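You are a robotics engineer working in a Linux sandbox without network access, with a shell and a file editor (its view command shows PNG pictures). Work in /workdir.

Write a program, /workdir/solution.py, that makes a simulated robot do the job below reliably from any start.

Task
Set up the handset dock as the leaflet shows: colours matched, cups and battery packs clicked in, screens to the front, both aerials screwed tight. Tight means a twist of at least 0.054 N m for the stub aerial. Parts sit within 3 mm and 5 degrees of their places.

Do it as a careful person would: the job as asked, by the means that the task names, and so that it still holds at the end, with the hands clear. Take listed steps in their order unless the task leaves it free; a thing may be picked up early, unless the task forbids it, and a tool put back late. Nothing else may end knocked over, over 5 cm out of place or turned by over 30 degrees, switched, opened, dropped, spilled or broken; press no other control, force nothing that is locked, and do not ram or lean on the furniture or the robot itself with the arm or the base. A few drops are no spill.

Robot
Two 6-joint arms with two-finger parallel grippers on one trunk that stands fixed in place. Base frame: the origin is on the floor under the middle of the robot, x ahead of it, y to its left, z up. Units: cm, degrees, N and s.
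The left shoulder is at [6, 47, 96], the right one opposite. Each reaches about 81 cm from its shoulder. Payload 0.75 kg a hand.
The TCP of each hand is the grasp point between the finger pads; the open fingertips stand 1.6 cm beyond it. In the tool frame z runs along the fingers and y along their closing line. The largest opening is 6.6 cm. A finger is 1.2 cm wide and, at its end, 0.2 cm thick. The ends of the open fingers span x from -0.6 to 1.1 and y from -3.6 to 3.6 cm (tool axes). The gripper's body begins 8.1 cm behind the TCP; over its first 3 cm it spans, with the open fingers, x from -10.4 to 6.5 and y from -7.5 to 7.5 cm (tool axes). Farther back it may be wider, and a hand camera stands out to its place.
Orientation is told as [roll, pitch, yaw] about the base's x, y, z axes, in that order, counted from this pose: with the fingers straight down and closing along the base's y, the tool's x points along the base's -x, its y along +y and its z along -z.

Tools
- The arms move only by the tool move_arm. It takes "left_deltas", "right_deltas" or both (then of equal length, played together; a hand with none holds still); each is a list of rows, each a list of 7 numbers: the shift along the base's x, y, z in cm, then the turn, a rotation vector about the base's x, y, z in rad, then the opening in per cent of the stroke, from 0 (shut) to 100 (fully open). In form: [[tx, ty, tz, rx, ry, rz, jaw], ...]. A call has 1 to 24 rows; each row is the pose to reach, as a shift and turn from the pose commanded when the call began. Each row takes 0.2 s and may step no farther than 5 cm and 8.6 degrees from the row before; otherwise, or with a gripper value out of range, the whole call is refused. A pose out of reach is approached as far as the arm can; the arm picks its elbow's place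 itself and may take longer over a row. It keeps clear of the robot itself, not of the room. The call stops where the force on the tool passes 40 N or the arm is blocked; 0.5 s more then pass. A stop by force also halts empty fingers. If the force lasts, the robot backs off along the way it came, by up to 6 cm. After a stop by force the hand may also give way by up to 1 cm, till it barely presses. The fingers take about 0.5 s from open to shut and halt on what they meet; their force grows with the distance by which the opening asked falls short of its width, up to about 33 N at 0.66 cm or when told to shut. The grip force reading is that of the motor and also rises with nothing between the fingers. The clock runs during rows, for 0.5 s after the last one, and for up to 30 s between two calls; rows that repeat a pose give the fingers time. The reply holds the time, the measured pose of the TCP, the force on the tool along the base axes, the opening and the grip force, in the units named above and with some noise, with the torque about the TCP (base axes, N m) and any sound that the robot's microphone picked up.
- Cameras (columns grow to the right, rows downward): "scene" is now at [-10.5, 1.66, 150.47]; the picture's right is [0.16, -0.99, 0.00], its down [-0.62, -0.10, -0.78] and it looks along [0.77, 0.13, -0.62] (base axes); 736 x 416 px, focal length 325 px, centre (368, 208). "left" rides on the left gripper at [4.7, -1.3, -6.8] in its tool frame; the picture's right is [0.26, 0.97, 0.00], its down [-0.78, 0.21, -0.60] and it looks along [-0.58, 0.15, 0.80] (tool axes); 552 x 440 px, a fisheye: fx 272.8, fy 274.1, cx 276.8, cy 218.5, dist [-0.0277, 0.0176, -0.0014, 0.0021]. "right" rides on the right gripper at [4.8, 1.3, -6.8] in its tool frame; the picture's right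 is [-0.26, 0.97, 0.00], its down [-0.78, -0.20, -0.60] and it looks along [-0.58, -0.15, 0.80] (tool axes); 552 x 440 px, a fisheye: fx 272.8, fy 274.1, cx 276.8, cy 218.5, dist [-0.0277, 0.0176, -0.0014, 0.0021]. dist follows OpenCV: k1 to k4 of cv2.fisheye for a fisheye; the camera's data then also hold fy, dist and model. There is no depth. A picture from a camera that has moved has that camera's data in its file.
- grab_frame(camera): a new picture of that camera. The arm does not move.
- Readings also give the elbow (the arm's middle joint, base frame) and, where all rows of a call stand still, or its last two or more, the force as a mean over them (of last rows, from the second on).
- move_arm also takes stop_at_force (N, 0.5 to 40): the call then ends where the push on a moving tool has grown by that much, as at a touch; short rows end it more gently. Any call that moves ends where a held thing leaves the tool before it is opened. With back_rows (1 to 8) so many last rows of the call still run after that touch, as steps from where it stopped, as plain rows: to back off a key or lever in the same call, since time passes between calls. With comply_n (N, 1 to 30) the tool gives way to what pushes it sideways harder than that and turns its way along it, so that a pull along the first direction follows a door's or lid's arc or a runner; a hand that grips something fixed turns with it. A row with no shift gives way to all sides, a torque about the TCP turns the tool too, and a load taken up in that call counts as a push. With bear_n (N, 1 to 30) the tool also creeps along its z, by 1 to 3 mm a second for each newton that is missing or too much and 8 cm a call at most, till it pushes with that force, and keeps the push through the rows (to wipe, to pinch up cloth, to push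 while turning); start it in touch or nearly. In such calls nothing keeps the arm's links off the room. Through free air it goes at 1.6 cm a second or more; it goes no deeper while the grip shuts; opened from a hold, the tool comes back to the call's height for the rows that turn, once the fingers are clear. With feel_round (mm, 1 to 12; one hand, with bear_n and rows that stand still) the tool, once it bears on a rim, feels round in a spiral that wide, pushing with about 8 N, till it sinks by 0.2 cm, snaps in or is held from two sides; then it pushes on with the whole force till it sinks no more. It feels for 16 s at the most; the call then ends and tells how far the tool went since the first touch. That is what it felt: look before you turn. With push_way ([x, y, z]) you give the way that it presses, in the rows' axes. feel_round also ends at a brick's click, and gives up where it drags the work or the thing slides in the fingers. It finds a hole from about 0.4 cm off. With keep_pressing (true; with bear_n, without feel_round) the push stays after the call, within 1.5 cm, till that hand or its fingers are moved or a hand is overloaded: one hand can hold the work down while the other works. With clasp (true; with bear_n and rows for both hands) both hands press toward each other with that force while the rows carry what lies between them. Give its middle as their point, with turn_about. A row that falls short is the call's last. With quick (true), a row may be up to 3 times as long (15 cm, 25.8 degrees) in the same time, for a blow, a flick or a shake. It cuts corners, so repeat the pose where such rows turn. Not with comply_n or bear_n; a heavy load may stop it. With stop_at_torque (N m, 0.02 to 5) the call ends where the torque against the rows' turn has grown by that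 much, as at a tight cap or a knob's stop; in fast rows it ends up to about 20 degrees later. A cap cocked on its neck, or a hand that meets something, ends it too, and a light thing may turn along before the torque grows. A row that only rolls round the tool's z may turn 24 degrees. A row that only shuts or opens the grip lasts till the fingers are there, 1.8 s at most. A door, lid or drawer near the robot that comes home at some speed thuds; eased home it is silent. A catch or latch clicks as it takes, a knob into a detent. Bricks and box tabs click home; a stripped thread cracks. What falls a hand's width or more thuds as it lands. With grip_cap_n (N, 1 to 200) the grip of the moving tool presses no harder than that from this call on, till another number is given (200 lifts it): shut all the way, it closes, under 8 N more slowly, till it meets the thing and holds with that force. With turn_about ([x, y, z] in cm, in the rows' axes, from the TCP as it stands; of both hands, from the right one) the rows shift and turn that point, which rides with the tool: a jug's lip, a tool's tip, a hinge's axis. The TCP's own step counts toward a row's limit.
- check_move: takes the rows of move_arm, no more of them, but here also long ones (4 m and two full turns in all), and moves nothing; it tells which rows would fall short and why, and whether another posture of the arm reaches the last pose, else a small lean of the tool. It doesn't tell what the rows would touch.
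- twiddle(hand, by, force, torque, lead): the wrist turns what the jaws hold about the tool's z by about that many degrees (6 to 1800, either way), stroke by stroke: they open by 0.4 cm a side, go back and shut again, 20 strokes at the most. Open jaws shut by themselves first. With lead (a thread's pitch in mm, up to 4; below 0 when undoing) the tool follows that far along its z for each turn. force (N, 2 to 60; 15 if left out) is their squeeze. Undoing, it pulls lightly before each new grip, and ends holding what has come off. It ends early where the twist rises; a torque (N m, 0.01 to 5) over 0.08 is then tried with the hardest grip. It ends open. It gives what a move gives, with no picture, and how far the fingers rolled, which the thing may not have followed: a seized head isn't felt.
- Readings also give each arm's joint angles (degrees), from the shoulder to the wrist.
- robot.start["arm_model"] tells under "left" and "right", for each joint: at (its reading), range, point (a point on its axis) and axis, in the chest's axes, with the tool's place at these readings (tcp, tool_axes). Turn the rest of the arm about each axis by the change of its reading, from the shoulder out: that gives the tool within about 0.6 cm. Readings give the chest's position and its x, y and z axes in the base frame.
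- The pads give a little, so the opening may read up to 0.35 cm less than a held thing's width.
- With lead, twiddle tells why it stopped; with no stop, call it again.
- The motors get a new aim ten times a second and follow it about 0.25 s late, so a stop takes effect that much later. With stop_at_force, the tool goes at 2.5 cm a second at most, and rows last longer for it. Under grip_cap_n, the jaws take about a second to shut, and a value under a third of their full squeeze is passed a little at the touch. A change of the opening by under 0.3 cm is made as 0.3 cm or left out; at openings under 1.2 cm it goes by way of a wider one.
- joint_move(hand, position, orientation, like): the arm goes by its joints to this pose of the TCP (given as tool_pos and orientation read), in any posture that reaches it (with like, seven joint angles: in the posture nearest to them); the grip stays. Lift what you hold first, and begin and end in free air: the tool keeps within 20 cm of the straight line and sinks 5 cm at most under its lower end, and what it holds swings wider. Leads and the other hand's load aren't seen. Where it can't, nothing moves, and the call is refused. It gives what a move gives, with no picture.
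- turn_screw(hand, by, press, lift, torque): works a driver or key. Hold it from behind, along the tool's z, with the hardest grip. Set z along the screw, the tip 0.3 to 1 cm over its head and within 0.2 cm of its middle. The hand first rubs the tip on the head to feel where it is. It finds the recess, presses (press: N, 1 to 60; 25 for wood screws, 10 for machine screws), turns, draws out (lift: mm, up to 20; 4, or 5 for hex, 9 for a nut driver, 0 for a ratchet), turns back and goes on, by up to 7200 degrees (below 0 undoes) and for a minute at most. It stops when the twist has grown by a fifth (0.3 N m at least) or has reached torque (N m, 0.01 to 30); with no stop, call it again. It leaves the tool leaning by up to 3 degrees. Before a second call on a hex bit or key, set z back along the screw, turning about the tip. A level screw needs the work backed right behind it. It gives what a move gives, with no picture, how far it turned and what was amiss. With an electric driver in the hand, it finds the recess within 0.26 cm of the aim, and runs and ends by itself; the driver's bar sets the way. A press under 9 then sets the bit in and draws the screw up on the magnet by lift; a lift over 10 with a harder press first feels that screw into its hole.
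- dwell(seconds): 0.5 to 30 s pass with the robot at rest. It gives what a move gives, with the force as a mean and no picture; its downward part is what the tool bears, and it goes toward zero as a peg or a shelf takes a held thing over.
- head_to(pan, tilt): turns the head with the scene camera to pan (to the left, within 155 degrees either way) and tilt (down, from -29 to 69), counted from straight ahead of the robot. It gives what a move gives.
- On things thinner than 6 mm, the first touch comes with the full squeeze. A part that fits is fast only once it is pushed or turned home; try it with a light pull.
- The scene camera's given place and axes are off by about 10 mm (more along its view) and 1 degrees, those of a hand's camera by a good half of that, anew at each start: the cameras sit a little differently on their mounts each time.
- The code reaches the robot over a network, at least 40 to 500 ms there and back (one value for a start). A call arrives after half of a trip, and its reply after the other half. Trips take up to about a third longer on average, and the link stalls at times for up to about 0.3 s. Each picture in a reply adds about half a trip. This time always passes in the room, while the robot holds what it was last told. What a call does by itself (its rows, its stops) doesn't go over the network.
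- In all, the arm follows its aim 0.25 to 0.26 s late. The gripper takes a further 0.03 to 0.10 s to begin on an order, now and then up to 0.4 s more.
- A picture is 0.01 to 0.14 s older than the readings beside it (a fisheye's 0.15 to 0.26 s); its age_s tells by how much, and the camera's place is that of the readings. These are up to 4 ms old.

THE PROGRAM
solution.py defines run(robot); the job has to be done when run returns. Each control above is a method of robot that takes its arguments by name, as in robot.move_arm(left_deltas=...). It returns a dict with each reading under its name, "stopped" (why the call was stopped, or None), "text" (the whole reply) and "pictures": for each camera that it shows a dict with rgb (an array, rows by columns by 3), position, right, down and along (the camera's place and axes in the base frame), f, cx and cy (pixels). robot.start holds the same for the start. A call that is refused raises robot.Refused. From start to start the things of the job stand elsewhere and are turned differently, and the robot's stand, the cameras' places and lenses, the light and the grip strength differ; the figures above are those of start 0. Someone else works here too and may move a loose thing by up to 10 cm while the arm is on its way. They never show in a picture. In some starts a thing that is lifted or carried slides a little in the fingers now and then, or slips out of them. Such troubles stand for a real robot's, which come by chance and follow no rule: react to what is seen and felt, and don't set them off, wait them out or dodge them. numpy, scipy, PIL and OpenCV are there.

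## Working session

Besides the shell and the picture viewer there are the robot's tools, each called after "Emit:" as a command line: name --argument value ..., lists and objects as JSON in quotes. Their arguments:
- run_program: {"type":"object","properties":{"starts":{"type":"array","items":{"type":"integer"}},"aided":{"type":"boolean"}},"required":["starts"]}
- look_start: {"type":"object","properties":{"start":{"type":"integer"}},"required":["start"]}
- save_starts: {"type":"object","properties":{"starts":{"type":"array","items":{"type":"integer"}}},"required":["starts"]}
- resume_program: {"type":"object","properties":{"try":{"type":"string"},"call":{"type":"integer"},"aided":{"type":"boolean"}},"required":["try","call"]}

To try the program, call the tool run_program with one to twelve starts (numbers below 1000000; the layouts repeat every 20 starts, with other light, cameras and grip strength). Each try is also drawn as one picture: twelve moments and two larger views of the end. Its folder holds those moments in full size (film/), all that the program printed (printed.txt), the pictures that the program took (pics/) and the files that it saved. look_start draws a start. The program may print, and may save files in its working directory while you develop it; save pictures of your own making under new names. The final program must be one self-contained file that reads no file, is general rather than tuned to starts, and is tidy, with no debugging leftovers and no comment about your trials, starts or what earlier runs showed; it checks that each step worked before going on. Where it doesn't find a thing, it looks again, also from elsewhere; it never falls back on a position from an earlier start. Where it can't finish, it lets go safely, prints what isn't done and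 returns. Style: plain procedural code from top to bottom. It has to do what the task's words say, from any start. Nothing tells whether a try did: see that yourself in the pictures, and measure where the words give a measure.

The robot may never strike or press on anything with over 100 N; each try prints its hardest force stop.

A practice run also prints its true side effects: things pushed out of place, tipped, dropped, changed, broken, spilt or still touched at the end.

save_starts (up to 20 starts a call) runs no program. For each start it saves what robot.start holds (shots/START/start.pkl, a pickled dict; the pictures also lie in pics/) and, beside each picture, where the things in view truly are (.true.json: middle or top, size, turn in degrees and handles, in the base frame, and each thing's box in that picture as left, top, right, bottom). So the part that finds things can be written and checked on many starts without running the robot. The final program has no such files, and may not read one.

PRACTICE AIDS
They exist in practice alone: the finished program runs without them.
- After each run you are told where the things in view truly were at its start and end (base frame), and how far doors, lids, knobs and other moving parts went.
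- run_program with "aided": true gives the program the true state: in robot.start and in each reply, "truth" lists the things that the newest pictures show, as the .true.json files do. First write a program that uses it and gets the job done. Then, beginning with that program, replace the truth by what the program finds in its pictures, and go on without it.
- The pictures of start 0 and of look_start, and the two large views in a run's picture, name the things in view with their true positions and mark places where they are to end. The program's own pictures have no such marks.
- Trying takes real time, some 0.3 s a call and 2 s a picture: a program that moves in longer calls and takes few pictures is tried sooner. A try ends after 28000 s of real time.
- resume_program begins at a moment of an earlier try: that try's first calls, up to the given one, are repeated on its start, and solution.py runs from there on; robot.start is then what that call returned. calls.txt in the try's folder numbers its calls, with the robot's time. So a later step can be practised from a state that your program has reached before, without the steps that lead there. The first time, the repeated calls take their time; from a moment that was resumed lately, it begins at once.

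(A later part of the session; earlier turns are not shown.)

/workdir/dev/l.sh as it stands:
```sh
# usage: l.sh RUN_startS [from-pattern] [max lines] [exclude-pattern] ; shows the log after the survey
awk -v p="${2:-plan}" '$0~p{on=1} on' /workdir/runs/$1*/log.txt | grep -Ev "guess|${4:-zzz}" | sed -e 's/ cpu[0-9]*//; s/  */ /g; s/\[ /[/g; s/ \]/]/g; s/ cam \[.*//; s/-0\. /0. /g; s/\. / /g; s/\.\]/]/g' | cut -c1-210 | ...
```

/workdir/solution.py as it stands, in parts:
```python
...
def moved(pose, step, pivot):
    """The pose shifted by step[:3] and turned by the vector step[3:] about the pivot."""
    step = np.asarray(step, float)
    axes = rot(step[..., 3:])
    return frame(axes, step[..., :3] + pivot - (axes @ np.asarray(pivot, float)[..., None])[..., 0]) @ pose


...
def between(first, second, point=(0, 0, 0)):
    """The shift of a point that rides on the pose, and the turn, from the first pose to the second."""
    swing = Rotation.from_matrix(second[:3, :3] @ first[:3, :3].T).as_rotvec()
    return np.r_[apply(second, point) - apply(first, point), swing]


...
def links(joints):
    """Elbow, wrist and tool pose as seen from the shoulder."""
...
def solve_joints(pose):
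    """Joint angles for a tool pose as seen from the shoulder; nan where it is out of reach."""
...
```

```bash
cd /workdir && cat src/c_vision.py
```

```text
# ---------------------------------------------------------------- pictures

def project(picture, points):
    """Pixels of points that are given in the camera's axes."""
    x, y, z = points[..., 0], points[..., 1], points[..., 2]
    if "dist" in picture:
        k1, k2, k3, k4 = picture["dist"]
        off_axis = np.hypot(x, y) + 1e-9
        angle = np.minimum(np.arctan2(off_axis, z), 1.7)
        square = angle * angle
        scale = angle * (1 + square * (k1 + square * (k2 + square * (k3 + square * k4)))) / off_axis
    else:
        scale = 1 / np.maximum(z, 1e-3)
    return np.stack([picture["f"] * scale * x + picture["cx"], picture.get("fy", picture["f"]) * scale * y + picture["cy"]], -1)


def pixels(picture, points):
    return project(picture, apply(inv(picture["pose"]), points))


def lookup(image, places):
    """The image at these pixels; beyond the frame, at its border."""
    height, width = image.shape[:2]
    return image[np.clip(places[..., 1] + 0.5, 0, height - 1).astype(int), np.clip(places[..., 0] + 0.5, 0, width - 1).astype(int)]


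def paint_hull(image, places, value, grow=0):
    hull = cv2.convexHull(np.clip(places, -2000, 2000).round().astype(np.int32))
    cv2.fillConvexPoly(image, hull, value)
    if grow:
        cv2.polylines(image, [hull], True, value, 2 * grow + 1)


def given_pose(picture):
    left, _, right = np.linalg.svd(np.stack([picture["right"], picture["down"], picture["along"]], 1))
    return frame(left @ right, picture["position"])


def grab(camera):
    picture = dict(LINK["robot"].grab_frame(camera=camera)["pictures"][camera])
    picture["log"] = cv2.GaussianBlur(np.log(np.asarray(picture["rgb"], np.float32) + 10), (0, 0), 0.6)
    picture["hidden"] = np.ones(picture["log"].shape[:2], np.uint8)
    picture["hidden"][4:-4, 4:-4] = 0
    picture["pose"] = given_pose(picture)
    dev_picture(camera, picture)  # DEV
    return picture


def look(hand):
    """A picture from the hand's camera, with its true pose and with what the robot hides marked."""
    picture, arm = grab(hand), ARM[hand]
    picture["joints"] = solve_joints(inv(SHOULDER[hand]) @ picture["pose"] @ inv(arm["given_mount"]))
    picture["pose"] = tool(hand, picture["joints"]) @ arm["mount"]
    hidden = picture["hidden"]
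    rows, columns = np.indices(hidden.shape)
    hidden[np.hypot(columns - picture["cx"], rows - picture["cy"]) > 276] = 1
    heights = np.linspace(FINGER[0, 0], FINGER[-1, 0], 16)
    half, inner, outer = (np.interp(-heights, -FINGER[:, 0], FINGER[:, k]) for k in (1, 2, 3))
    for side in (-1, 1):
        rings = np.stack([np.c_[PAD[0] + edge * half, side * (opening(hand) / 2 + face), heights]
                          for edge in (-1, 0, 1) for face in (inner, outer)], 1)
        rings = project(picture, apply(inv(arm["mount"]), rings))
        for k in range(len(rings) - 1):
            paint_hull(hidden, rings[k:k + 2].reshape(-1, 2), 1, 4)
    other = other_hand(hand)
    centres, radii = arm_spheres(other, sensed(other)[None], opening(other))
    for point, radius in zip(apply(inv(picture["pose"]), centres[0]), radii):
        if point[2] > radius:
            place = project(picture, point).round().astype(int)
            cv2.circle(hidden, tuple(place.tolist()), int(1.2 * picture["f"] * (radius + 0.7) / norm(point)), 1, -1)
    return picture


def tints(picture):
    """For each pixel, its number in TINTS; the board's wood tells the light and the colour cast."""
    if "tints" not in picture:
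        places = pixels(picture, grid(np.arange(-17, 11, 1.0), np.arange(-42, 43, 1.0), [0.0]))
        seen = lookup(picture["log"], places[lookup(picture["hidden"], places) == 0]) - np.log(np.array(PAINT["wood"]) + 10)
        seen = seen[np.ptp(seen, axis=1) < 0.35]
        if len(seen) > 30:
            LINK["light"] = np.median(seen[seen.mean(1) >= np.percentile(seen.mean(1), 60)], 0)
        red, green, blue = np.moveaxis(picture["log"] - LINK.get("light", 0), -1, 0)
        picture["tints"] = np.select(
            [(blue - red > 0.4) & (blue - green > 0.18), (green - red > 0.25) & (green - blue > 0.12),
             (red - green > 0.29) & (green - blue > 0.18), green - blue > 0.5,
             (red + green + blue < 3 * np.log(72)) & (green - blue < 0.22)],
            [TINTS.index(name) for name in ("blue", "green", "orange", "yellow", "black")], 0).astype(np.uint8)
    return picture["tints"]


# ---------------------------------------------------------------- what the things should look like

def cast_at(thing, eye, rays):
    """Which rays (in the thing's axes) meet it, how far away, and on which of its planes."""
    inverse = 1 / np.where(np.abs(rays) < 1e-9, 1e-9, rays)
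    first, second = ((thing["middle"] + side * thing["half"] - eye) * inverse for side in (-1, 1))
    index = np.flatnonzero(np.maximum(np.minimum(first, second).max(1), 0) <= np.maximum(first, second).min(1))
    planes, owner = thing["planes"], thing["owner"]
    slope = planes[:, :3] @ rays[index].T + 1e-12
    depth = -(planes @ np.r_[eye, 1])[:, None] / slope
    entering, starts = np.where(slope < 0, depth, -np.inf), np.flatnonzero(np.diff(owner, prepend=-1))
    near, far = np.maximum.reduceat(entering, starts), np.minimum.reduceat(np.where(slope < 0, np.inf, depth), starts)
    near[(near > far) | (near < 0)] = np.inf
    hit = np.isfinite(near.min(0))
    return index[hit], near.min(0)[hit], np.where(owner[:, None] == near.argmin(0), entering, -np.inf).argmax(0)[hit]


def cast(scene, eye, rays):
    """What each ray meets first in a scene, which is a list of things with their poses."""
    count = len(rays)
    seen = dict(depth=np.full(count, 1e3), paint=np.full((count, 3), 4.9), tint=np.zeros(count, int),
                normal=np.zeros((count, 3)), name=np.full(count, "", object))
    for thing, pose in scene:
        index, depth, plane = cast_at(thing, (eye - pose[:3, 3]) @ pose[:3, :3], rays @ pose[:3, :3])
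        nearer = depth < seen["depth"][index]
        index, solid = index[nearer], thing["owner"][plane[nearer]]
        seen["depth"][index], seen["normal"][index] = depth[nearer], thing["planes"][plane[nearer], :3] @ pose[:3, :3].T
        seen["paint"][index], seen["tint"][index], seen["name"][index] = thing["paint"][solid], thing["tint"][solid], thing["name"]
    return seen


def present_scene():
    return [(thing, where(thing)) for thing in placed()]


def visible_edges(picture, camera, scene, thing):
    """The points of the thing's outline that should show as edges, with the change of colour across each."""
    pose, eye, into_camera = where(thing), camera[:3, 3], inv(camera)
    points, along, first, second = np.split(thing["outline"], 4, axis=1)
    facing = [((apply(inv(pose), eye) - points) * normal).sum(1) > 0 for normal in (first, second)]
    is_crease = facing[0] & facing[1] & ((first * second).sum(1) < 0.6)
    points, along = apply(pose, points), along @ pose[:3, :3].T
    across = np.cross(along, unit(points - eye))
    keep = (is_crease | (facing[0] != facing[1])) & (norm(across) > 0.12)
    keep &= lookup(picture["hidden"], project(picture, apply(into_camera, points))) == 0
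    points, along, across, length = points[keep], along[keep], unit(across[keep]), norm(across[keep])
    distance = norm(points - eye)
    step = np.maximum(0.05, 0.0025 * distance)
    one, two = (cast(scene, eye, unit(points - eye + side * step[:, None] * across)) for side in (1, -1))
    keep = distance - np.minimum(one["depth"], two["depth"]) < 0.12 + 5 * step
    keep &= (one["name"] == thing["name"]) | (two["name"] == thing["name"])
    colour = one["paint"] - two["paint"]
    shade = np.log((1.63 + np.maximum(one["normal"][:, 2], -0.4)) / (1.63 + np.maximum(two["normal"][:, 2], -0.4)))
    keep &= ((np.abs(colour).max(1) > 0.05) | (norm(one["normal"] - two["normal"]) > 0.9)
             | ((np.abs(one["depth"] - two["depth"]) > 0.5) & (np.abs(shade) > 0.1)))
    points, along, across = points[keep], along[keep], across[keep]
    places = project(picture, apply(into_camera, points))
    normal = unit(project(picture, apply(into_camera, points + 0.01 * along)) - places)[:, ::-1] * [-1, 1]
    rate = ((project(picture, apply(into_camera, points + 0.01 * across)) - places) * normal).sum(1)[:, None] / 0.01
    return dict(points=points, places=places, normal=normal * np.sign(rate), rate=across * np.abs(rate),
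                colour=colour[keep], shade=shade[keep], length=np.minimum(2.5 * length[keep], 1))


def edge_response(picture, edges, reach):
    """How well the picture shows each expected edge at offsets across it, and how much each edge counts."""
    offsets = np.arange(-reach - 1, reach + 1.1, 0.5)
    line = edges["places"][:, None] + offsets[:, None] * edges["normal"][:, None]
    profile = 0
    for aside in (-1.5, 0, 1.5):
        places = (line + aside * edges["normal"][:, None, ::-1] * [-1, 1]).astype(np.float32)
        profile = profile + cv2.remap(picture["log"], places, None, cv2.INTER_LINEAR, borderMode=cv2.BORDER_REPLICATE) / 3
    change = profile[:, 4:] - profile[:, :-4]
    hue = edges["colour"] - edges["colour"].mean(1, keepdims=True)
    light, vivid = edges["colour"].mean(1) + edges["shade"], norm(hue) > 0.3
    trust = np.where(np.abs(light) > 0.25, light, 0) * np.where(vivid, 0.3, 1)
    response = (change * hue[:, None]).sum(2) + trust[:, None] * change.mean(2)
    response /= np.maximum(0.7 * (norm(hue) ** 2 + trust * light), 1e-3)[:, None]
    plain = (norm(hue) < 0.15) & (trust == 0)
    response[plain] = np.abs(change[plain].mean(2)) / 0.25
    weight = np.where(vivid, 1, np.clip(np.abs(light), 0.3, 1) * np.where(plain, 0.5, 1))
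    return offsets[2:-2], np.maximum(response, 0), weight * edges["length"]


def likeliest_edge(offsets, response, expected, blur):
    """The offset of the best edge near the expected one, and how sure it is."""
    left, middle, right = response[:, :-2], response[:, 1:-1], response[:, 2:]
    score = ((middle >= left) & (middle > right)) * np.minimum(middle, 1) ** 1.5
    score = score * np.exp(-0.5 * ((offsets[1:-1] - expected[:, None]) / blur) ** 2)
    best = np.arange(len(score)), score.argmax(1)
    fine = 0.5 * (left[best] - right[best]) / np.minimum(left[best] - 2 * middle[best] + right[best], -1e-6)
    return offsets[1:-1][best[1]] + 0.5 * np.clip(fine, -1, 1), score[best] ** 2 / (score.sum(1) + 0.05)


def leeway(place, angle, axes=np.eye(3)):
    """The weights that hold a pose to its expected place (cm) and turn (degrees) along these axes."""
    return block_diag(*(axes / (np.ones(3) * spread) ** 2 @ axes.T for spread in (place, np.radians(angle))))


FIXED = leeway(1e-3, 1e-2)
SLIDING = leeway([0.7, 0.7, 0.03], [0.2, 0.2, 8])
LOOSE = leeway(0.5, 6)
DOCK_LEEWAY = leeway([0.2, 0.2, 0.01], [0.05, 0.05, 1])
CAMERA_LEEWAY = leeway(0.13, 0.18)


def fit(pictures, movable, blur=6, camera_leeway=CAMERA_LEEWAY):
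    """Moves things, given with their leeway, till their edges lie on those of the pictures.

    Each gets "shown", how many of its edges between two colours were looked for, "support", the share of them
    that was found, and a "credit" for all edges found less those missed.
    Returns the cameras' poses, which give way a little too.
    """
    things = [thing for thing, _ in movable]
    poses = [where(thing) for thing in things] + [picture["pose"] for picture in pictures]
    pivots = [centre(thing) for thing in things] + [picture["pose"][:3, 3] for picture in pictures]
    prior = block_diag(*[weights for _, weights in movable], *[camera_leeway] * len(pictures))
    steps = np.zeros((len(poses), 6))
    cameras = poses[len(things):]
    for width in np.r_[np.geomspace(blur, 1, 1 + int(np.ceil(np.log(blur) / 0.6))), 1]:
        scene, found = present_scene(), []
        for j, k in grid(np.arange(len(things)), np.arange(len(things), len(poses))):
            edges = visible_edges(pictures[k - len(things)], cameras[k - len(things)], scene, things[j])
            if len(edges["points"]):
                slopes = np.zeros((len(edges["points"]), len(poses), 6))
                for index, sign in ((j, 1), (k, -1)):
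                    slopes[:, index] = sign * np.c_[edges["rate"], np.cross(edges["points"] - pivots[index], edges["rate"])]
                offsets, response, weight = edge_response(pictures[k - len(things)], edges, int(2 * width + 2))
                found.append((slopes.reshape(len(weight), -1), response, weight, np.full(len(weight), j),
                              norm(edges["rate"]), norm(edges["colour"]) > 0.05, edges["length"]))
        if not found:
            for thing in things:
                thing.update(support=0, shown=0, credit=0)
            break
        slopes, response, weight, owner, scale, painted, length = (np.concatenate(column) for column in zip(*found))
        change = np.zeros(steps.size)
        for _ in range(3):
            target, sure = likeliest_edge(offsets, response, slopes @ change, width)
            weighted = slopes.T * weight * sure / (2 * width) ** 2
            change = np.linalg.solve(weighted @ slopes + prior, weighted @ target - prior @ steps.ravel())
        steps += change.reshape(-1, 6)
        met = (response * (np.abs(offsets - (slopes @ change)[:, None]) < np.maximum(0.8, 0.05 * scale)[:, None])).max(1) > 0.4
        for j, thing in enumerate(things):
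            set_pose(thing, moved(poses[j], steps[j], pivots[j]))
            count = weight ** 2 * painted * (owner == j)
            thing.update(shown=count.sum(), support=count @ met / (count.sum() + 3),
                         credit=count @ (met - 0.45) + (0.9 * length * ~painted * (owner == j)) @ (met - 0.3))
        cameras = [moved(*triple) for triple in zip(poses, steps, pivots)][len(things):]
    dev_fit(pictures, movable, poses, steps)  # DEV
    return cameras


def colour_match(pictures, thing):
    """The share of the thing's visible surface that has the colour it should have."""
    points = apply(where(thing), thing["middle"] + thing["half"] * RANDOM.uniform(-1, 1, (800, 3)))
    scene, right, looked_at = present_scene(), 0, 0
    for picture in pictures:
        eye, places = picture["pose"][:3, 3], pixels(picture, points)
        seen = cast(scene, eye, unit(points - eye))
        visible = (seen["name"] == thing["name"]) & (seen["tint"] > 0) & (lookup(picture["hidden"], places) == 0)
        right += (visible & (lookup(tints(picture), places) == seen["tint"])).sum()
        looked_at += visible.sum()
    return right / (looked_at + 10)


# ---------------------------------------------------------------- searching pictures

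def climb(score, poses, spread, point, rounds=5, brood=250):
    """The best pose that random steps of shrinking size, turning about a point of the pose, lead to."""
    for k in range(rounds):
        best = poses[np.argsort(-score(poses))[:8]]
        parents = best[RANDOM.integers(len(best), size=brood)]
        steps = RANDOM.normal(size=(brood, 6)) * spread * 0.1 ** (k / rounds)
        poses = np.concatenate([best, moved(parents, steps, apply(parents, point))])
    scores = score(poses)
    return poses[scores.argmax()], scores.max()


def dock_likeness(picture, views):
    """For poses of the dock in the camera's axes, how well its colours and the wood about it match the picture."""
    if "pattern" not in LINK:
        points = np.r_[grid(np.arange(-9, 9.1, 2.0), np.arange(-19.25, 20, 3.5), [DOCK_TOP]),
                       grid([-4.4, -3.0], np.add.outer(list(BAYS.values()), [-3.2, -1.8, 1.0, 2.3]).ravel(), [DOCK_TOP])]
        paint = cast([(THINGS[name], np.eye(4)) for name in ("board", "dock")], 1e2 * Z, unit(points - 1e2 * Z))["paint"]
        LINK["pattern"] = points, paint
    points, paint = LINK["pattern"]
    if "soft" not in picture:
        picture["soft"] = cv2.GaussianBlur(picture["log"], (0, 0), 1.5)
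    places = project(picture, apply(views, points))
    shown = (lookup(picture["hidden"], places) == 0)[..., None]
    count = shown.sum(1, keepdims=True) + 1e-6
    seen, due = ((colours - (colours * shown).sum(1, keepdims=True) / count) * shown
                 for colours in (lookup(picture["soft"], places), paint))
    seen, due = (colours - 0.6 * colours.mean(2, keepdims=True) for colours in (seen, due))
    match = (seen * due).sum((1, 2)) / np.sqrt((seen ** 2).sum((1, 2)) * (due ** 2).sum((1, 2)) + 1e-6)
    return match * np.minimum(count.ravel() / len(points) * 2, 1)


def evidence(picture, thing):
    """An image that is 1 where the thing's colour shows unexplained, -1 where it can't be, and 0 where unknown."""
    own = tints(picture) == thing["tint"][0]
    covered, explained = np.zeros((2,) + own.shape, np.uint8)
    for other, pose in present_scene():
        if other["kind"] != "ground" and other is not thing:
            for low, high, tint in zip(other["low"], other["high"], other["tint"]):
                places = pixels(picture, apply(pose, grid(*np.linspace(low, high, 3).T)))
                paint_hull(covered, places, 1)
                if tint == thing["tint"][0]:
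                    paint_hull(explained, places, 1, 2)
    image = np.where(own, 1.0 - explained, np.where(np.isin(tints(picture), thing["tint"][thing["tint"] > 0]), 0, 0.7 * covered - 1))
    if thing["tint"][0] == TINTS.index("black"):
        image[own & (covered > 0)] *= 0.3
    return (image * (1 - picture["hidden"])).astype(np.float32)


def silhouette_score(thing, pictures, images, poses):
    """The evidence inside the thing's outline less that close around it, summed over the pictures."""
    inner = thing["half"] * ([0.68, 0.68, 1] if thing["is_rod"] else 1)
    points, areas, is_outer = [], [], []
    for outer, k, side in grid([0, 1], np.arange(3), [-1, 1]):
        half = inner + outer * np.clip(0.7 * inner, 0.6, 1.2)
        counts = np.clip(np.ceil(half * 1.3), 2, 6).astype(int)
        face = grid(*[[side] if j == k else (2 * np.arange(n) + 1) / n - 1 for j, n in enumerate(counts)]) * half
        is_screen = thing["kind"] == "handset" and (outer, k, side) == (0, 0, -1)
        points.append(face + thing["middle"])
        areas.append(np.tile(side * np.eye(3)[k] * half.prod() / half[k] / len(face) * (not is_screen), (len(face), 1)))
        is_outer += [outer == 1] * len(face)
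    points, areas, is_outer = np.vstack(points), np.vstack(areas), np.array(is_outer)
    total = np.zeros(len(poses))
    for picture, image in zip(pictures, images):
        views = inv(picture["pose"]) @ poses
        eyes = inv(views)[:, :3, 3] - thing["middle"]
        seen = lookup(image, project(picture, apply(views, points)))
        seen = np.where(is_outer, -0.6 * np.maximum(seen, 0), seen + 0.6 * np.maximum(seen, 0))
        total += (np.maximum(unit(eyes) @ areas.T, 0) * seen).sum(1) * np.minimum(35 / norm(eyes), 1) ** 2
    return total / (norm(areas[~is_outer]).sum() / 4)


def rest_leeway(thing, pose):
    if thing["kind"] == "stylus" and pose[2, 2] > 0.7:
        return leeway([0.7, 0.7, 0.1], [3, 3, 1])
    if thing["is_rod"] and pose[2, 2] < 0.7:
        return leeway([0.7, 0.7, 0.2], [2, 2, 8])
    return SLIDING


def is_confirmed(thing):
    return thing["support"] > 0.5 and thing["shown"] > 15


def track(hand, picture, thing, weights, spread=2.0):
    """Fits a thing that should lie within its leeway, or so many times that.

    Returns whether it was found there, or None if too little of it is in view to tell.
    A thing that isn't in the hand also corrects the arm's model for the posture of this, the hand's newest picture.
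    """
    expected, is_held = where(thing), rides_on(thing, hand)

    def fit_from(pose):
        set_pose(thing, pose)
        camera = fit([picture], [(thing, weights)], 8, FIXED if is_held else CAMERA_LEEWAY)[0]
        return {key: thing[key] for key in ("at", "support", "shown", "credit")}, camera
    results = [fit_from(expected)]
    if thing["shown"] <= 15:
        set_pose(thing, expected)
        return None
    if thing["support"] < 0.75:
        set_pose(thing, expected)
        steps = spread * RANDOM.multivariate_normal(np.zeros(6), np.linalg.inv(weights), 1500)
        poses = moved(expected, steps, centre(thing))
        if thing["kind"] != "fixture":
            poses = poses[np.argsort(-silhouette_score(thing, [picture], [evidence(picture, thing)], poses))]
        results += [fit_from(pose) for pose in poses[:4]]
    best, camera = max(results, key=lambda result: result[0]["credit"])
    thing.update(best)
    if not is_confirmed(thing) or (thing["kind"] != "fixture" and colour_match([picture], thing) < 0.5):
        set_pose(thing, expected)
        return False
    ARM[hand]["base"] = camera @ inv(picture["pose"]) @ ARM[hand]["base"]
    picture["pose"] = camera
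    return True


def rough_guesses(thing, pictures, images, low, high):
    """The likeliest resting poses of the thing within these bounds, by its outline alone, with their merits."""
    def score(poses):
        return silhouette_score(thing, pictures, images, poses)
    spacing, is_handset = 0.4 if thing["is_rod"] else 0.8, thing["kind"] == "handset"
    places = grid(np.arange(low[0], high[0], spacing), np.arange(low[1], high[1], spacing), [0.0])
    guesses = []
    for up in [up for up, _ in RESTS[thing["kind"]] if up.sum() > 0 or (is_handset and up[0] < 0)]:
        middles = places + np.outer(ground_height(places) + abs(up @ thing["half"]), Z)
        seen = np.array([lookup(image, pixels(picture, middles)) for picture, image in zip(pictures, images)])
        votes = seen.sum(0) + 1.3 * RANDOM.random(len(places))
        if is_handset:
            votes = np.maximum(votes, 0) + cv2.dilate(seen.sum(0).reshape(len(np.unique(places[:, 0])), -1), np.ones((9, 9))).ravel()
        likely = places[np.argsort(-votes)[:min(450, (votes > 1.31).sum() + 1)]]
        yaws = [0] if thing["is_rod"] and up[2] else np.arange(0, 360 if is_handset and not up[0] else 180, 15)
        poses = resting(thing, up, (likely[:, None] + np.outer(yaws, Z)).reshape(-1, 3))
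        scores = score(poses)
        for _ in range(3):
            if len(poses):
                near = norm(apply(poses, thing["middle"]) - apply(poses[scores.argmax()], thing["middle"])) < 4
                seeds = poses[near][np.argsort(-scores[near])[:8]]
                guesses.append(climb(score, seeds, [0.6, 0.6, 0, 0, 0, 0.12], thing["middle"], 4, 80))
                poses, scores = poses[~near], scores[~near]
    return sorted(guesses, key=lambda guess: -guess[1])


def fitted_flips(thing, pose, pictures):
    """Fits the thing each way round that has this outline. Returns the poses that hold up, each after its credit."""
    results = []
    flips = [np.eye(4), turn(X, 180)] + ([] if thing["is_rod"] else [turn(Y, 180), turn(Z, 180)])
    poses = lifted(pose, -overhang(thing, pose)) @ shift(*thing["middle"]) @ flips @ shift(*-thing["middle"])
    for flipped in [*poses, *[lifted(low, overhang(thing, low)) for low in poses if overhang(thing, low) > 0.3]]:
        if thing["is_rod"] and flipped[2, 2] < -0.7:
            continue
        set_pose(thing, flipped)
        fit(pictures, [(thing, rest_leeway(thing, flipped))], 4)
        match = colour_match(pictures, thing)
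        is_as_before = thing["last_seen"] is not None and norm(between(thing["last_seen"], flipped)[3:]) < 1
        dev_note("   guess", thing["name"], centre(thing), where(thing)[2, :3], thing["support"], thing["shown"], match, thing["credit"] * match ** 2)  # DEV
        if is_confirmed(thing) and match > 0.45 and thing["credit"] > 0:
            results.append((thing["credit"] * match ** 2 * (1.3 if is_as_before else 1), where(thing)))
    return results


def search(thing, pictures, low=BOARD_LOW, high=BOARD_HIGH):
    """Looks for the thing, resting in any way, within these bounds.

    Returns 0 if it wasn't found, and else up to 1, by how much better its pose fits than one that is turned over.
    """
    thing.update(on=None, at=None)
    images = [evidence(picture, thing) for picture in pictures]
    results, first_merit = [], 0
    for pose, merit in rough_guesses(thing, pictures, images, low, high)[:6]:
        middle = apply(pose, thing["middle"])
        if merit < max(0.2, 0.6 * first_merit) or (results and norm(middle - apply(results[0][1], thing["middle"])) > 4):
            continue
        views = [picture for picture, image in zip(pictures, images) if silhouette_score(thing, [picture], [image], pose[None]) > 0.1]
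        views = sorted(views, key=lambda picture: norm(picture["pose"][:3, 3] - middle))[:4]
        if len(views) > 1:
            results = sorted(results + fitted_flips(thing, pose, views), key=lambda result: -result[0])
            first_merit = max(first_merit, merit * bool(results))
    thing["at"] = results[0][1] if results else None
    if not results:
        return 0
    axes = slice(2, 3) if thing["is_rod"] else slice(3)
    rivals = [credit for credit, pose in results if norm((pose - thing["at"])[:3, axes].T).max() > 0.7]
    return max(1 - max(rivals, default=0) / results[0][0], 0.01)
```

View /workdir/pics/m.png

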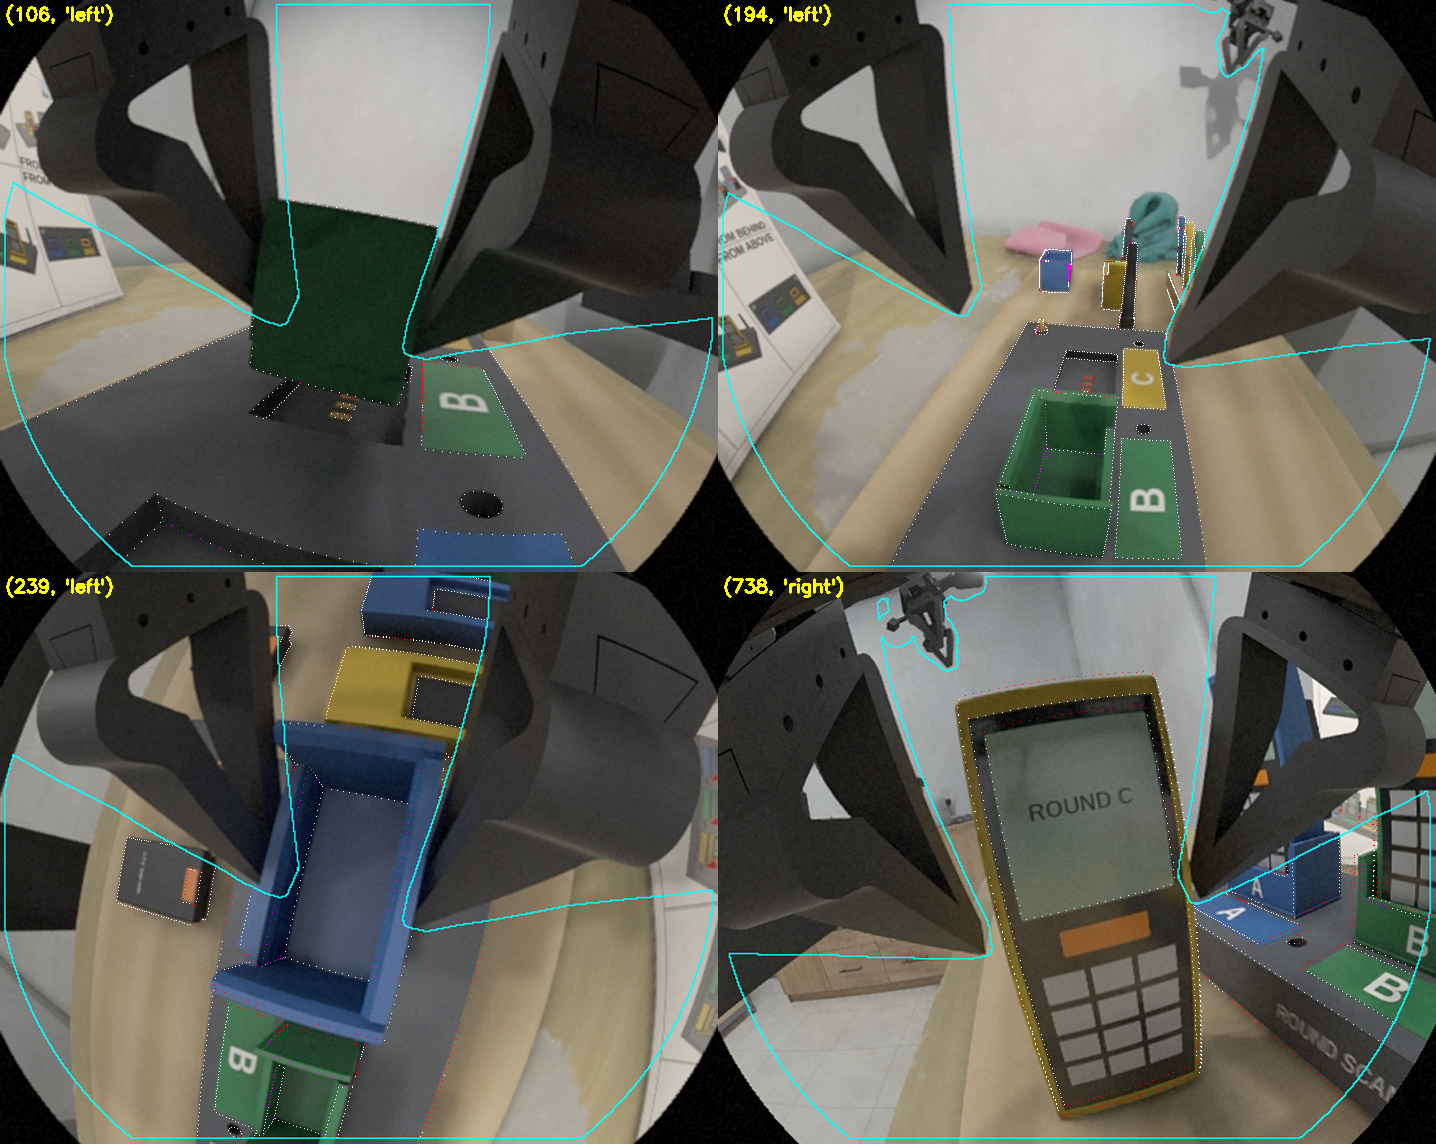

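```bash
cd /workdir && ls runs | tail -8; sh dev/l.sh 017_start0 "plan" 75 "fit|TRUTH"
```

```text
013_start113
014_start0
014_start10
015_start3
016_start0
016_start10
017_start0
017_start10
[66 130s] plan green cup right total 4.13 pick 0.65 place 0.02 to [-12.5 -12 2.1] [0 0 1] grasp [0 0.01 1.78] dir [0.03 0.5 -0.87] [0 0.5 -0.87] [34 38 94 44 38 -89]
[82 172s] down [0.17 0.06 0.07] [0.2 -0.3 -0.2] F [0 -2 6] M [-0.12, -0.02, -0.03] gap 3.68
[83 173s] down [0.15 0.1 0.07] [0.3 -0.3 -0.1] F [0 -1 6] M [-0.18, 0.13, 0.07] gap 3.68
[87 178s] plan green cup left total 1.93 pick 0.32 place 1.43 to [0 1 4.34] [0 0 1] grasp [0 1.49 1.79] dir [0 -0.71 -0.71] [0 -0.71 -0.71] [-30 62 48 -49 52 82]
[102 203s] ATTEMPT green cup left 0 [-1 1]
[107 208s] hover [0.47 -0.43 1.06] [-3.2 -4.6 0.1] F [-12 8 2] gap 3.71
[108 209s] push 1 0.35 0.63 0 0 [0.45 -0.45 0.87] [-3 -4.9 -0.1] F [-3 2 3] gap 3.71
[109 210s] push 1 0.35 0.38 0 0 [0.35 -0.38 0.5] [-2.8 -4.7 -0.1] F [-4 2 2] gap 3.71
[110 211s] push 1 0.35 0.33 2.5 0 [0.37 -0.36 0.45] [-2.6 -4.7 -0.1] F [-2 0 7] gap 3.71
[111 212s] push 1 0 0.23 3 0.78 [0.02 0 0.11] [-1.7 -5.9 -0.7] F [13 -11 -3] gap 3.71
[112 213s] push 1 0 0.23 3 1.56 [0.01 0.02 0.07] [-1.6 -5.7 -0.9] F [-6 1 6] gap 3.71
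[113 214s] push 1 0 0.23 3 2.6 [0.02 0.03 0.07] [-1.6 -5.7 -1] F [-2 -2 5] gap 3.71
[114 215s] push 0.5 0 0.18 3.5 1.9500000000000002 [-0.01 0.05 0.04] [0 -3.4 -0.9] F [-8 2 4] gap 3.71
[115 216s] push 0 0 0.18 3.5 1.9500000000000002 [-0.03 0.07 0.12] [1.2 -1 -1] F [-10 3 6] gap 3.71
[116 217s] push 0 0 0.00 4 0 [0.08 -0.04 0.06] [0.6 -0.9 -0.8] F [8 -6 8] gap 3.71
[117 218s] press 7 [0.03 0.01 0.02] [1.6 -1.6 -1.2] F [0 -2 11] gap 3.71
[118 220s] press 11 [0.06 0.04 -0.06] [2.8 -2.7 -1.7] F [6 -7 14] gap 3.71
[119 221s] press 15 [0.07 0.09 -0.09] [3.5 -3 -1.7] F [-2 -5 18] gap 3.71
[120 222s] press 19 [0.05 0.11 -0.12] [5.1 -4.3 -2.3] F [-1 -7 22] gap 3.72
[121 224s] press 23 [0.07 0.14 -0.14] [6.2 -5.1 -2.7] F [2 -10 26] gap 3.73
[122 225s] press 27 [0.08 0.16 -0.16] [7 -5.8 -3.2] F [2 -11 29] gap 3.74
[123 227s] !! move_arm stopped in row 6 (left hand): the force on the tool passed its limit at 44 N (the readings are from after the stop); the commanded pose is now the measured one ['stopped in row 6 (left ha
[123 227s] press 31 [-0.01 0.18 0.12] [8.7 -7.2 -4.4] F [13 -20 33] gap 3.78
[123 227s] NOCLICK
[125 230s] ATTEMPT green cup left 1 [1 -1]
[131 236s] hover [-0.21 0.36 0.96] [2.3 4.5 0.2] F [-14 9 1] gap 3.76
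[132 236s] push 1 0.35 0.63 0 0 [-0.35 0.38 0.49] [3 4.3 -0.3] F [-15 10 1] gap 3.76
[133 238s] push 1 0.35 0.38 0 0 [-0.26 0.3 0.58] [2.7 4.3 -0.1] F [0 0 1] gap 3.76
[134 239s] push 1 0.35 0.33 2.5 0 [-0.37 0.43 0] [3.4 3.7 -0.6] F [10 -7 6] gap 3.74
[135 240s] push 1 0 0.23 3 0.78 [-0.23 0.33 -0.08] [4.1 4.4 -0.5] F [-3 2 8] gap 3.73
[136 241s] push 1 0 0.23 3 1.56 [-0.1 0.04 -0.36] [3.8 4 -0.4] F [-12 8 5] gap 3.72
[137 242s] push 1 0 0.23 3 2.6 [-0.1 0.05 -0.32] [3.8 4.1 -0.3] F [-8 4 -2] gap 3.72
[138 243s] push 0.5 0 0.18 3.5 1.9500000000000002 [-0.15 0 -0.26] [2.3 1.8 -0.7] F [13 -8 0] gap 3.72
[139 244s] push 0 0 0.18 3.5 1.9500000000000002 [-0.13 0.02 -0.18] [1 -0.5 -0.3] F [10 -7 1] gap 3.72
[140 245s] push 0 0 0.00 4 0 [-0.19 0.12 -0.3] [1.1 -0.5 -0.5] F [-6 2 7] gap 3.72
[141 246s] press 7 [-0.13 0.15 -0.31] [1.3 -0.8 -0.7] F [7 -7 9] gap 3.72
[142 247s] press 11 [-0.1 0.17 -0.32] [2.2 -1.7 -1.1] F [10 -10 12] gap 3.72
[143 248s] press 15 [-0.08 0.23 -0.34] [3.2 -2.5 -1.5] F [6 -10 15] gap 3.72
[144 250s] press 19 [-0.06 0.25 -0.34] [4 -3.4 -1.8] F [10 -14 19] gap 3.73
[145 251s] press 23 [0 0.32 -0.37] [5.8 -5 -2.7] F [5 -12 23] gap 3.74
[146 252s] !! move_arm stopped in row 4 (left hand): the force on the tool passed its limit at 40 N (the readings are from after the stop); the commanded pose is now the measured one ['stopped in row 4 (left ha
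[146 252s] press 27 [-0.1 0.35 -0.08] [6.4 -6 -3.7] F [12 -18 26] gap 3.76
[146 252s] NOCLICK
[148 255s] ATTEMPT green cup left 2 [-1 -1]
[154 260s] hover [0.31 0.25 0.83] [2.6 -4.5 -0.4] F [8 -5 -3] gap 3.76
[155 261s] push 1 0.35 0.63 0 0 [0.26 0.36 0.56] [2.8 -4.4 -0.2] F [14 -9 -4] gap 3.76
[156 262s] push 1 0.35 0.38 0 0 [0.39 0.34 0.39] [2.8 -4.5 0.2] F [1 -1 3] gap 3.76
[157 263s] push 1 0.35 0.33 2.5 0 [0.34 0.33 0.34] [3 -5.3 -0.6] F [10 -7 7] gap 3.76
[158 264s] push 1 0 0.23 3 0.78 [0.39 0.33 0.28] [3.4 -5.6 -0.1] F [13 -6 5] gap 3.76
[159 265s] push 1 0 0.23 3 1.56 [0.33 0.22 0.32] [3 -5.5 0.3] F [11 -3 5] gap 3.74
[160 266s] push 1 0 0.23 3 2.6 [-2.52 -2.09 0.35] [2.6 -4 -2.9] F [0 -1 2] gap 3.74
[161 268s] push 0.5 0 0.18 3.5 1.9500000000000002 [-3.22 -2.5 0.45] [1.4 -1.3 -3.4] F [-14 8 6] gap 3.71
[162 270s] push 0 0 0.18 3.5 1.9500000000000002 [-3.04 -2.5 0.64] [-0.4 1 -3] F [-14 7 8] gap 3.71
[163 272s] push 0 0 0.00 4 0 [-2.6 -2.18 0.48] [0.6 -0.1 -3] F [-14 4 9] gap 3.71
[165 274s] ATTEMPT green cup left 3 [1 1]
[172 281s] hover [-0.29 -0.25 0.81] [-2.6 4.6 0.2] F [17 -10 -4] gap 3.71
[173 282s] push 1 0.35 0.63 0 0 [-0.35 -0.36 0.68] [-2.9 4.6 -0] F [-3 1 0] gap 3.71
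[174 283s] push 1 0.35 0.38 0 0 [-0.33 -0.32 0.35] [-3.3 4.8 0.6] F [-8 5 1] gap 3.71
[175 284s] push 1 0.35 0.33 2.5 0 [-0.29 -0.16 0.39] [-2.4 4.4 0.2] F [-4 2 4] gap 3.71
[176 285s] push 1 0 0.23 3 0.78 [-0.14 0.01 0.36] [-2.1 3.9 -0.4] F [-15 3 4] gap 3.71
[177 286s] push 1 0 0.23 3 1.56 [-0.05 0 0.3] [-1.8 3.6 -0.5] F [-8 -2 3] gap 3.71
[178 287s] push 1 0 0.23 3 2.6 [0.01 0.03 0.23] [-1.5 3.3 -0.5] F [-15 -1 3] gap 3.71
[179 288s] push 0.5 0 0.18 3.5 1.9500000000000002 [0.12 0.09 0.23] [-0.3 0.9 -0.6] F [12 -16 -2] gap 3.71
[180 289s] push 0 0 0.18 3.5 1.9500000000000002 [0.12 0.1 0.35] [1.1 -1.2 -0.6] F [12 -16 -1] gap 3.71
[181 290s] push 0 0 0.00 4 0 [0 0.06 0.11] [0.3 -0.7 -0.2] F [12 -9 4] gap 3.71
[182 291s] press 7 [0 0.1 0.06] [1 -1.2 -0.4] F [1 -4 7] gap 3.71
[183 293s] press 11 [0.03 0.12 0.04] [1.9 -2.1 -0.8] F [3 -6 12] gap 3.72
[184 294s] press 15 [0.04 0.12 0.04] [2.7 -2.7 -1.2] F [8 -11 14] gap 3.72
[185 295s] press 19 [0.05 0.2 0.02] [3.9 -3.7 -2] F [-2 -6 18] gap 3.73
[186 296s] press 23 [0.07 0.26 0.01] [5.4 -5.2 -3] F [5 -12 21] gap 3.74
[187 298s] !! move_arm stopped in row 4 (left hand): the force on the tool passed its limit at 40 N (the readings are from after the stop); the commanded pose is now the measured one ['stopped in row 4 (left ha
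[187 298s] press 27 [0 0.29 0.25] [6.3 -6.2 -3.7] F [20 -22 24] gap 3.76
[187 298s] NOCLICK
[194 305s] plan blue cup right total 2.32 pick 0.36 place 0.01 to [-12.5 -6 2.1] [0 0 1] grasp [0 0.01 1.78] dir [-0.02 0.26 -0.97] [0 0.26 -0.97] [43 47 72 15 51 125]
[216 338s] down [-0.01 -0.02 0.07] [-0.1 -0.1 0] F [-2 -3 3] M [-0.11, 0.01, -0.04] gap 3.68
```

```bash
cd /workdir && cat > dev/stiff.py <<'EOF'
import sys, pickle, glob, numpy as np
sys.path.insert(0,'/workdir')
import solution as S
np.set_printoptions(suppress=True, linewidth=200, precision=2)
def load(p):
    f=open(p,'rb');out=[]
    while True:
        try: out.append(pickle.load(f))
        except EOFError: return out
for run in sys.argv[1:]:
    calls=load(f'/workdir/runs/{run}/calls.pkl')
    for hand in S.HANDS:
        A=[];T=[]
        for c in calls:
            if c['h']!=hand or c['name']!='move_arm' or not c['rows']: continue
            r=np.array(c['rows'][-1]); p0=S.links(c['before'])[2]
            aim=S.solve_joints(S.moved(p0,r[:6],p0[:3,3]))
            q=c['q']; P=S.links(np.vstack([q,q+1e-5*np.eye(6)]))[2]
            J=np.array([S.between(P[0],p) for p in P[1:]])/1e-5*[.01,.01,.01,1,1,1]
            tau=-J@np.r_[c['F'],c['M']]
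            if len(c['rows'])>2 and np.abs(aim-q).max()<0.6: A.append(aim-q);T.append(tau)
        A=np.array(A);T=np.array(T)
        out=[]
        for j in range(6):
            a,t=A[:,j],T[:,j]; keep=np.ones(len(a),bool)
            for _ in range(4):
                k=np.polyfit(a[keep],t[keep],1); e=t-np.polyval(k,a); keep=np.abs(e)<2.5*e[keep].std()
            out.append(f"{k[0]:.1f} (off {np.degrees(-k[1]/k[0]):.2f} rng {np.degrees(np.ptp(a[keep])):.1f} res {e[keep].std():.2f})")
        print(run,hand,len(A),' | '.join(out))
EOF
python3 dev/stiff.py 017_start0 017_start10 015_start3 013_start113; grep -E "CLICK|press " runs/017_start0/log.txt | sed -e 's/ cpu[0-9]*//; s/  */ /g' | tail -36 | cut -c1-120
```

```text
017_start0 left 202 82.6 (off 0.00 rng 3.7 res 0.61) | 188.8 (off -1.20 rng 8.8 res 2.34) | 207.5 (off -0.61 rng 5.8 res 1.45) | 52.6 (off -0.09 rng 5.2 res 0.28) | 88.4 (off 0.09 rng 4.5 res 1.25) | 25.3 (off -0.01 rng 3.3 res 0.14)
017_start0 right 117 17.2 (off 0.01 rng 1.6 res 0.58) | 38.1 (off -1.26 rng 5.0 res 1.20) | 13.3 (off 1.19 rng 5.7 res 1.89) | 7.2 (off -0.27 rng 3.6 res 0.21) | 15.8 (off -1.21 rng 2.7 res 1.26) | 0.5 (off -1.30 rng 3.8 res 0.05)
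017_start10 left 143 26.5 (off -0.00 rng 1.4 res 0.38) | 64.6 (off -0.41 rng 2.9 res 0.91) | 153.8 (off -0.44 rng 2.8 res 1.16) | 20.4 (off -0.13 rng 1.6 res 0.22) | 4.9 (off -0.69 rng 1.6 res 1.29) | 8.6 (off -0.00 rng 1.8 res 0.06)
017_start10 right 50 37.8 (off 0.13 rng 1.2 res 0.52) | 46.1 (off -0.44 rng 2.8 res 0.70) | 150.2 (off -0.44 rng 3.6 res 0.96) | 54.6 (off 0.05 rng 2.5 res 0.21) | -25.8 (off 0.14 rng 2.0 res 1.23) | 7.2 (off -0.11 rng 1.5 res 0.04)
015_start3 left 43 38.3 (off -0.08 rng 0.8 res 0.70) | 28.7 (off -0.28 rng 1.5 res 0.78) | 222.4 (off -0.36 rng 1.6 res 0.79) | -1.7 (off -0.06 rng 1.4 res 0.25) | -181.8 (off -0.09 rng 0.9 res 1.19) | 8.3 (off 0.02 rng 1.6 res 0.06)
015_start3 right 60 47.5 (off 0.10 rng 1.0 res 0.64) | 12.7 (off -0.63 rng 2.2 res 0.55) | 217.3 (off -0.43 rng 1.8 res 0.81) | 11.8 (off 0.07 rng 1.5 res 0.24) | -149.3 (off 0.02 rng 0.9 res 1.32) | 13.1 (off -0.00 rng 1.4 res 0.05)
013_start113 left 16 -49.2 (off -0.29 rng 0.7 res 0.46) | 13.6 (off 0.50 rng 2.6 res 0.65) | 117.4 (off -0.73 rng 2.8 res 1.12) | 8.7 (off -0.43 rng 1.6 res 0.12) | -52.5 (off 0.12 rng 1.2 res 1.40) | 10.0 (off -0.25 rng 1.2 res 0.08)
013_start113 right 16 39.4 (off 0.44 rng 0.9 res 0.88) | -16.4 (off -2.17 rng 2.2 res 0.59) | 178.1 (off -0.75 rng 2.5 res 1.33) | -1.6 (off 1.99 rng 1.3 res 0.27) | -189.4 (off 0.17 rng 0.9 res 1.69) | 8.2 (off 0.19 rng 1.5 res 0.05)
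[259 393s] press 7 [0.09 0.18 0.16] [ 1.4 -1. -1. ] F [-4. -0. 11.] gap 3.71
[260 394s] press 11 [0.09 0.19 0.09] [ 2. -1.5 -1.2] F [-1. -3. 14.] gap 3.71
[261 395s] press 15 [0.1 0.21 0.07] [ 2.6 -1.9 -1.5] F [-2. -3. 18.] gap 3.71
[262 396s] press 19 [0.16 0.25 0.02] [ 3.5 -2.7 -2.2] F [ 8. -9. 21.] gap 3.72
[263 398s] press 23 [0.17 0.28 0.01] [ 4.5 -3.1 -2.3] F [ 0. -6. 26.] gap 3.71
[264 399s] press 27 [0.16 0.31 0. ] [ 5.4 -3.4 -2.4] F [-1. -6. 29.] gap 3.72
[265 401s] press 31 [ 0.14 0.32 -0.02] [ 6. -3.8 -2.6] F [-1. -8. 33.] gap 3.72
[265 401s] NOCLICK
[283 420s] press 7 [0.12 0.09 0.19] [ 0.8 -0.7 -0.5] F [-7. 2. 10.] gap 3.71
[284 421s] press 11 [0.14 0.09 0.14] [ 1.2 -1.2 -0.6] F [ 1. -3. 15.] gap 3.71
[285 422s] press 15 [0.15 0.11 0.13] [ 1.7 -1.5 -0.8] F [-1. -4. 17.] gap 3.71
[286 423s] press 19 [0.15 0.12 0.08] [ 2.3 -2. -1.2] F [ 4. -7. 21.] gap 3.72
[287 425s] press 23 [0.16 0.15 0.03] [ 2.7 -2.3 -1.3] F [ 7. -9. 24.] gap 3.72
[288 426s] press 27 [0.17 0.17 0.03] [ 3. -2.4 -1.4] F [ 0. -7. 29.] gap 3.72
[289 427s] press 31 [ 0.22 0.18 -0.01] [ 3.5 -2.7 -1.4] F [ 5. -10. 32.] gap 3.72
[289 427s] NOCLICK
[306 444s] press 7 [0.06 0.1 0.03] [ 1.1 -0.9 -0.6] F [ 2. -3. 12.] gap 3.72
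[307 446s] press 11 [0.07 0.11 0.02] [ 1.2 -1. -0.6] F [ 0. -3. 15.] gap 3.72
[308 447s] press 15 [ 0.08 0.16 -0.01] [ 1.7 -1.2 -0.6] F [-4. -1. 18.] gap 3.72
[309 448s] press 19 [ 0.1 0.18 -0.03] [ 2.4 -1.5 -1. ] F [ 0. -5. 21.] gap 3.72
[310 450s] press 23 [ 0.1 0.21 -0.05] [ 2.9 -1.8 -1.2] F [-5. -3. 24.] gap 3.73
[311 451s] press 27 [ 0.14 0.2 -0.09] [ 3.1 -1.9 -1.3] F [-1. -5. 30.] gap 3.73
[312 452s] press 31 [ 0.15 0.2 -0.1 ] [ 3.3 -2. -1.2] F [ 3. -8. 34.] gap 3.73
[312 452s] NOCLICK
[329 470s] press 7 [ 0.1 -0.08 0.4 ] [ 0.2 -0.1 0. ] F [-11. 5. 14.] gap 3.71
[330 471s] press 11 [ 0.13 -0.09 0.34] [ 0.6 -0.7 -0.3] F [ 2. -3. 18.] gap 3.71
[331 473s] press 15 [ 0.13 -0.07 0.32] [ 1.2 -1. -0.4] F [-5. 0. 21.] gap 3.72
[332 474s] press 19 [ 0.14 -0.05 0.3 ] [ 1.3 -1.2 -0.5] F [-7. -0. 23.] gap 3.72
[333 475s] press 23 [0.15 0. 0.26] [ 2. -1.6 -0.9] F [-8. 1. 26.] gap 3.73
[334 476s] press 27 [ 0.17 -0.01 0.24] [ 2. -1.6 -0.9] F [-1. -4. 29.] gap 3.73
[335 478s] press 31 [0.18 0.01 0.15] [ 2.8 -2.2 -1.4] F [-1. -4. 32.] gap 3.74
[335 478s] NOCLICK
[391 555s] press 7 [0.1 0. 0.18] [-0.8 -1.2 1.1] F [ 3. 2. 13.] gap 3.68
[392 556s] press 11 [ 0.1 -0.03 0.16] [-1.8 -1.9 1.7] F [-3. 1. 17.] gap 3.7
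[393 558s] press 15 [ 0.11 -0.07 0.06] [-2.5 -2.3 1.9] F [ 7. 9. 19.] gap 3.73
[393 558s] CLICK
```

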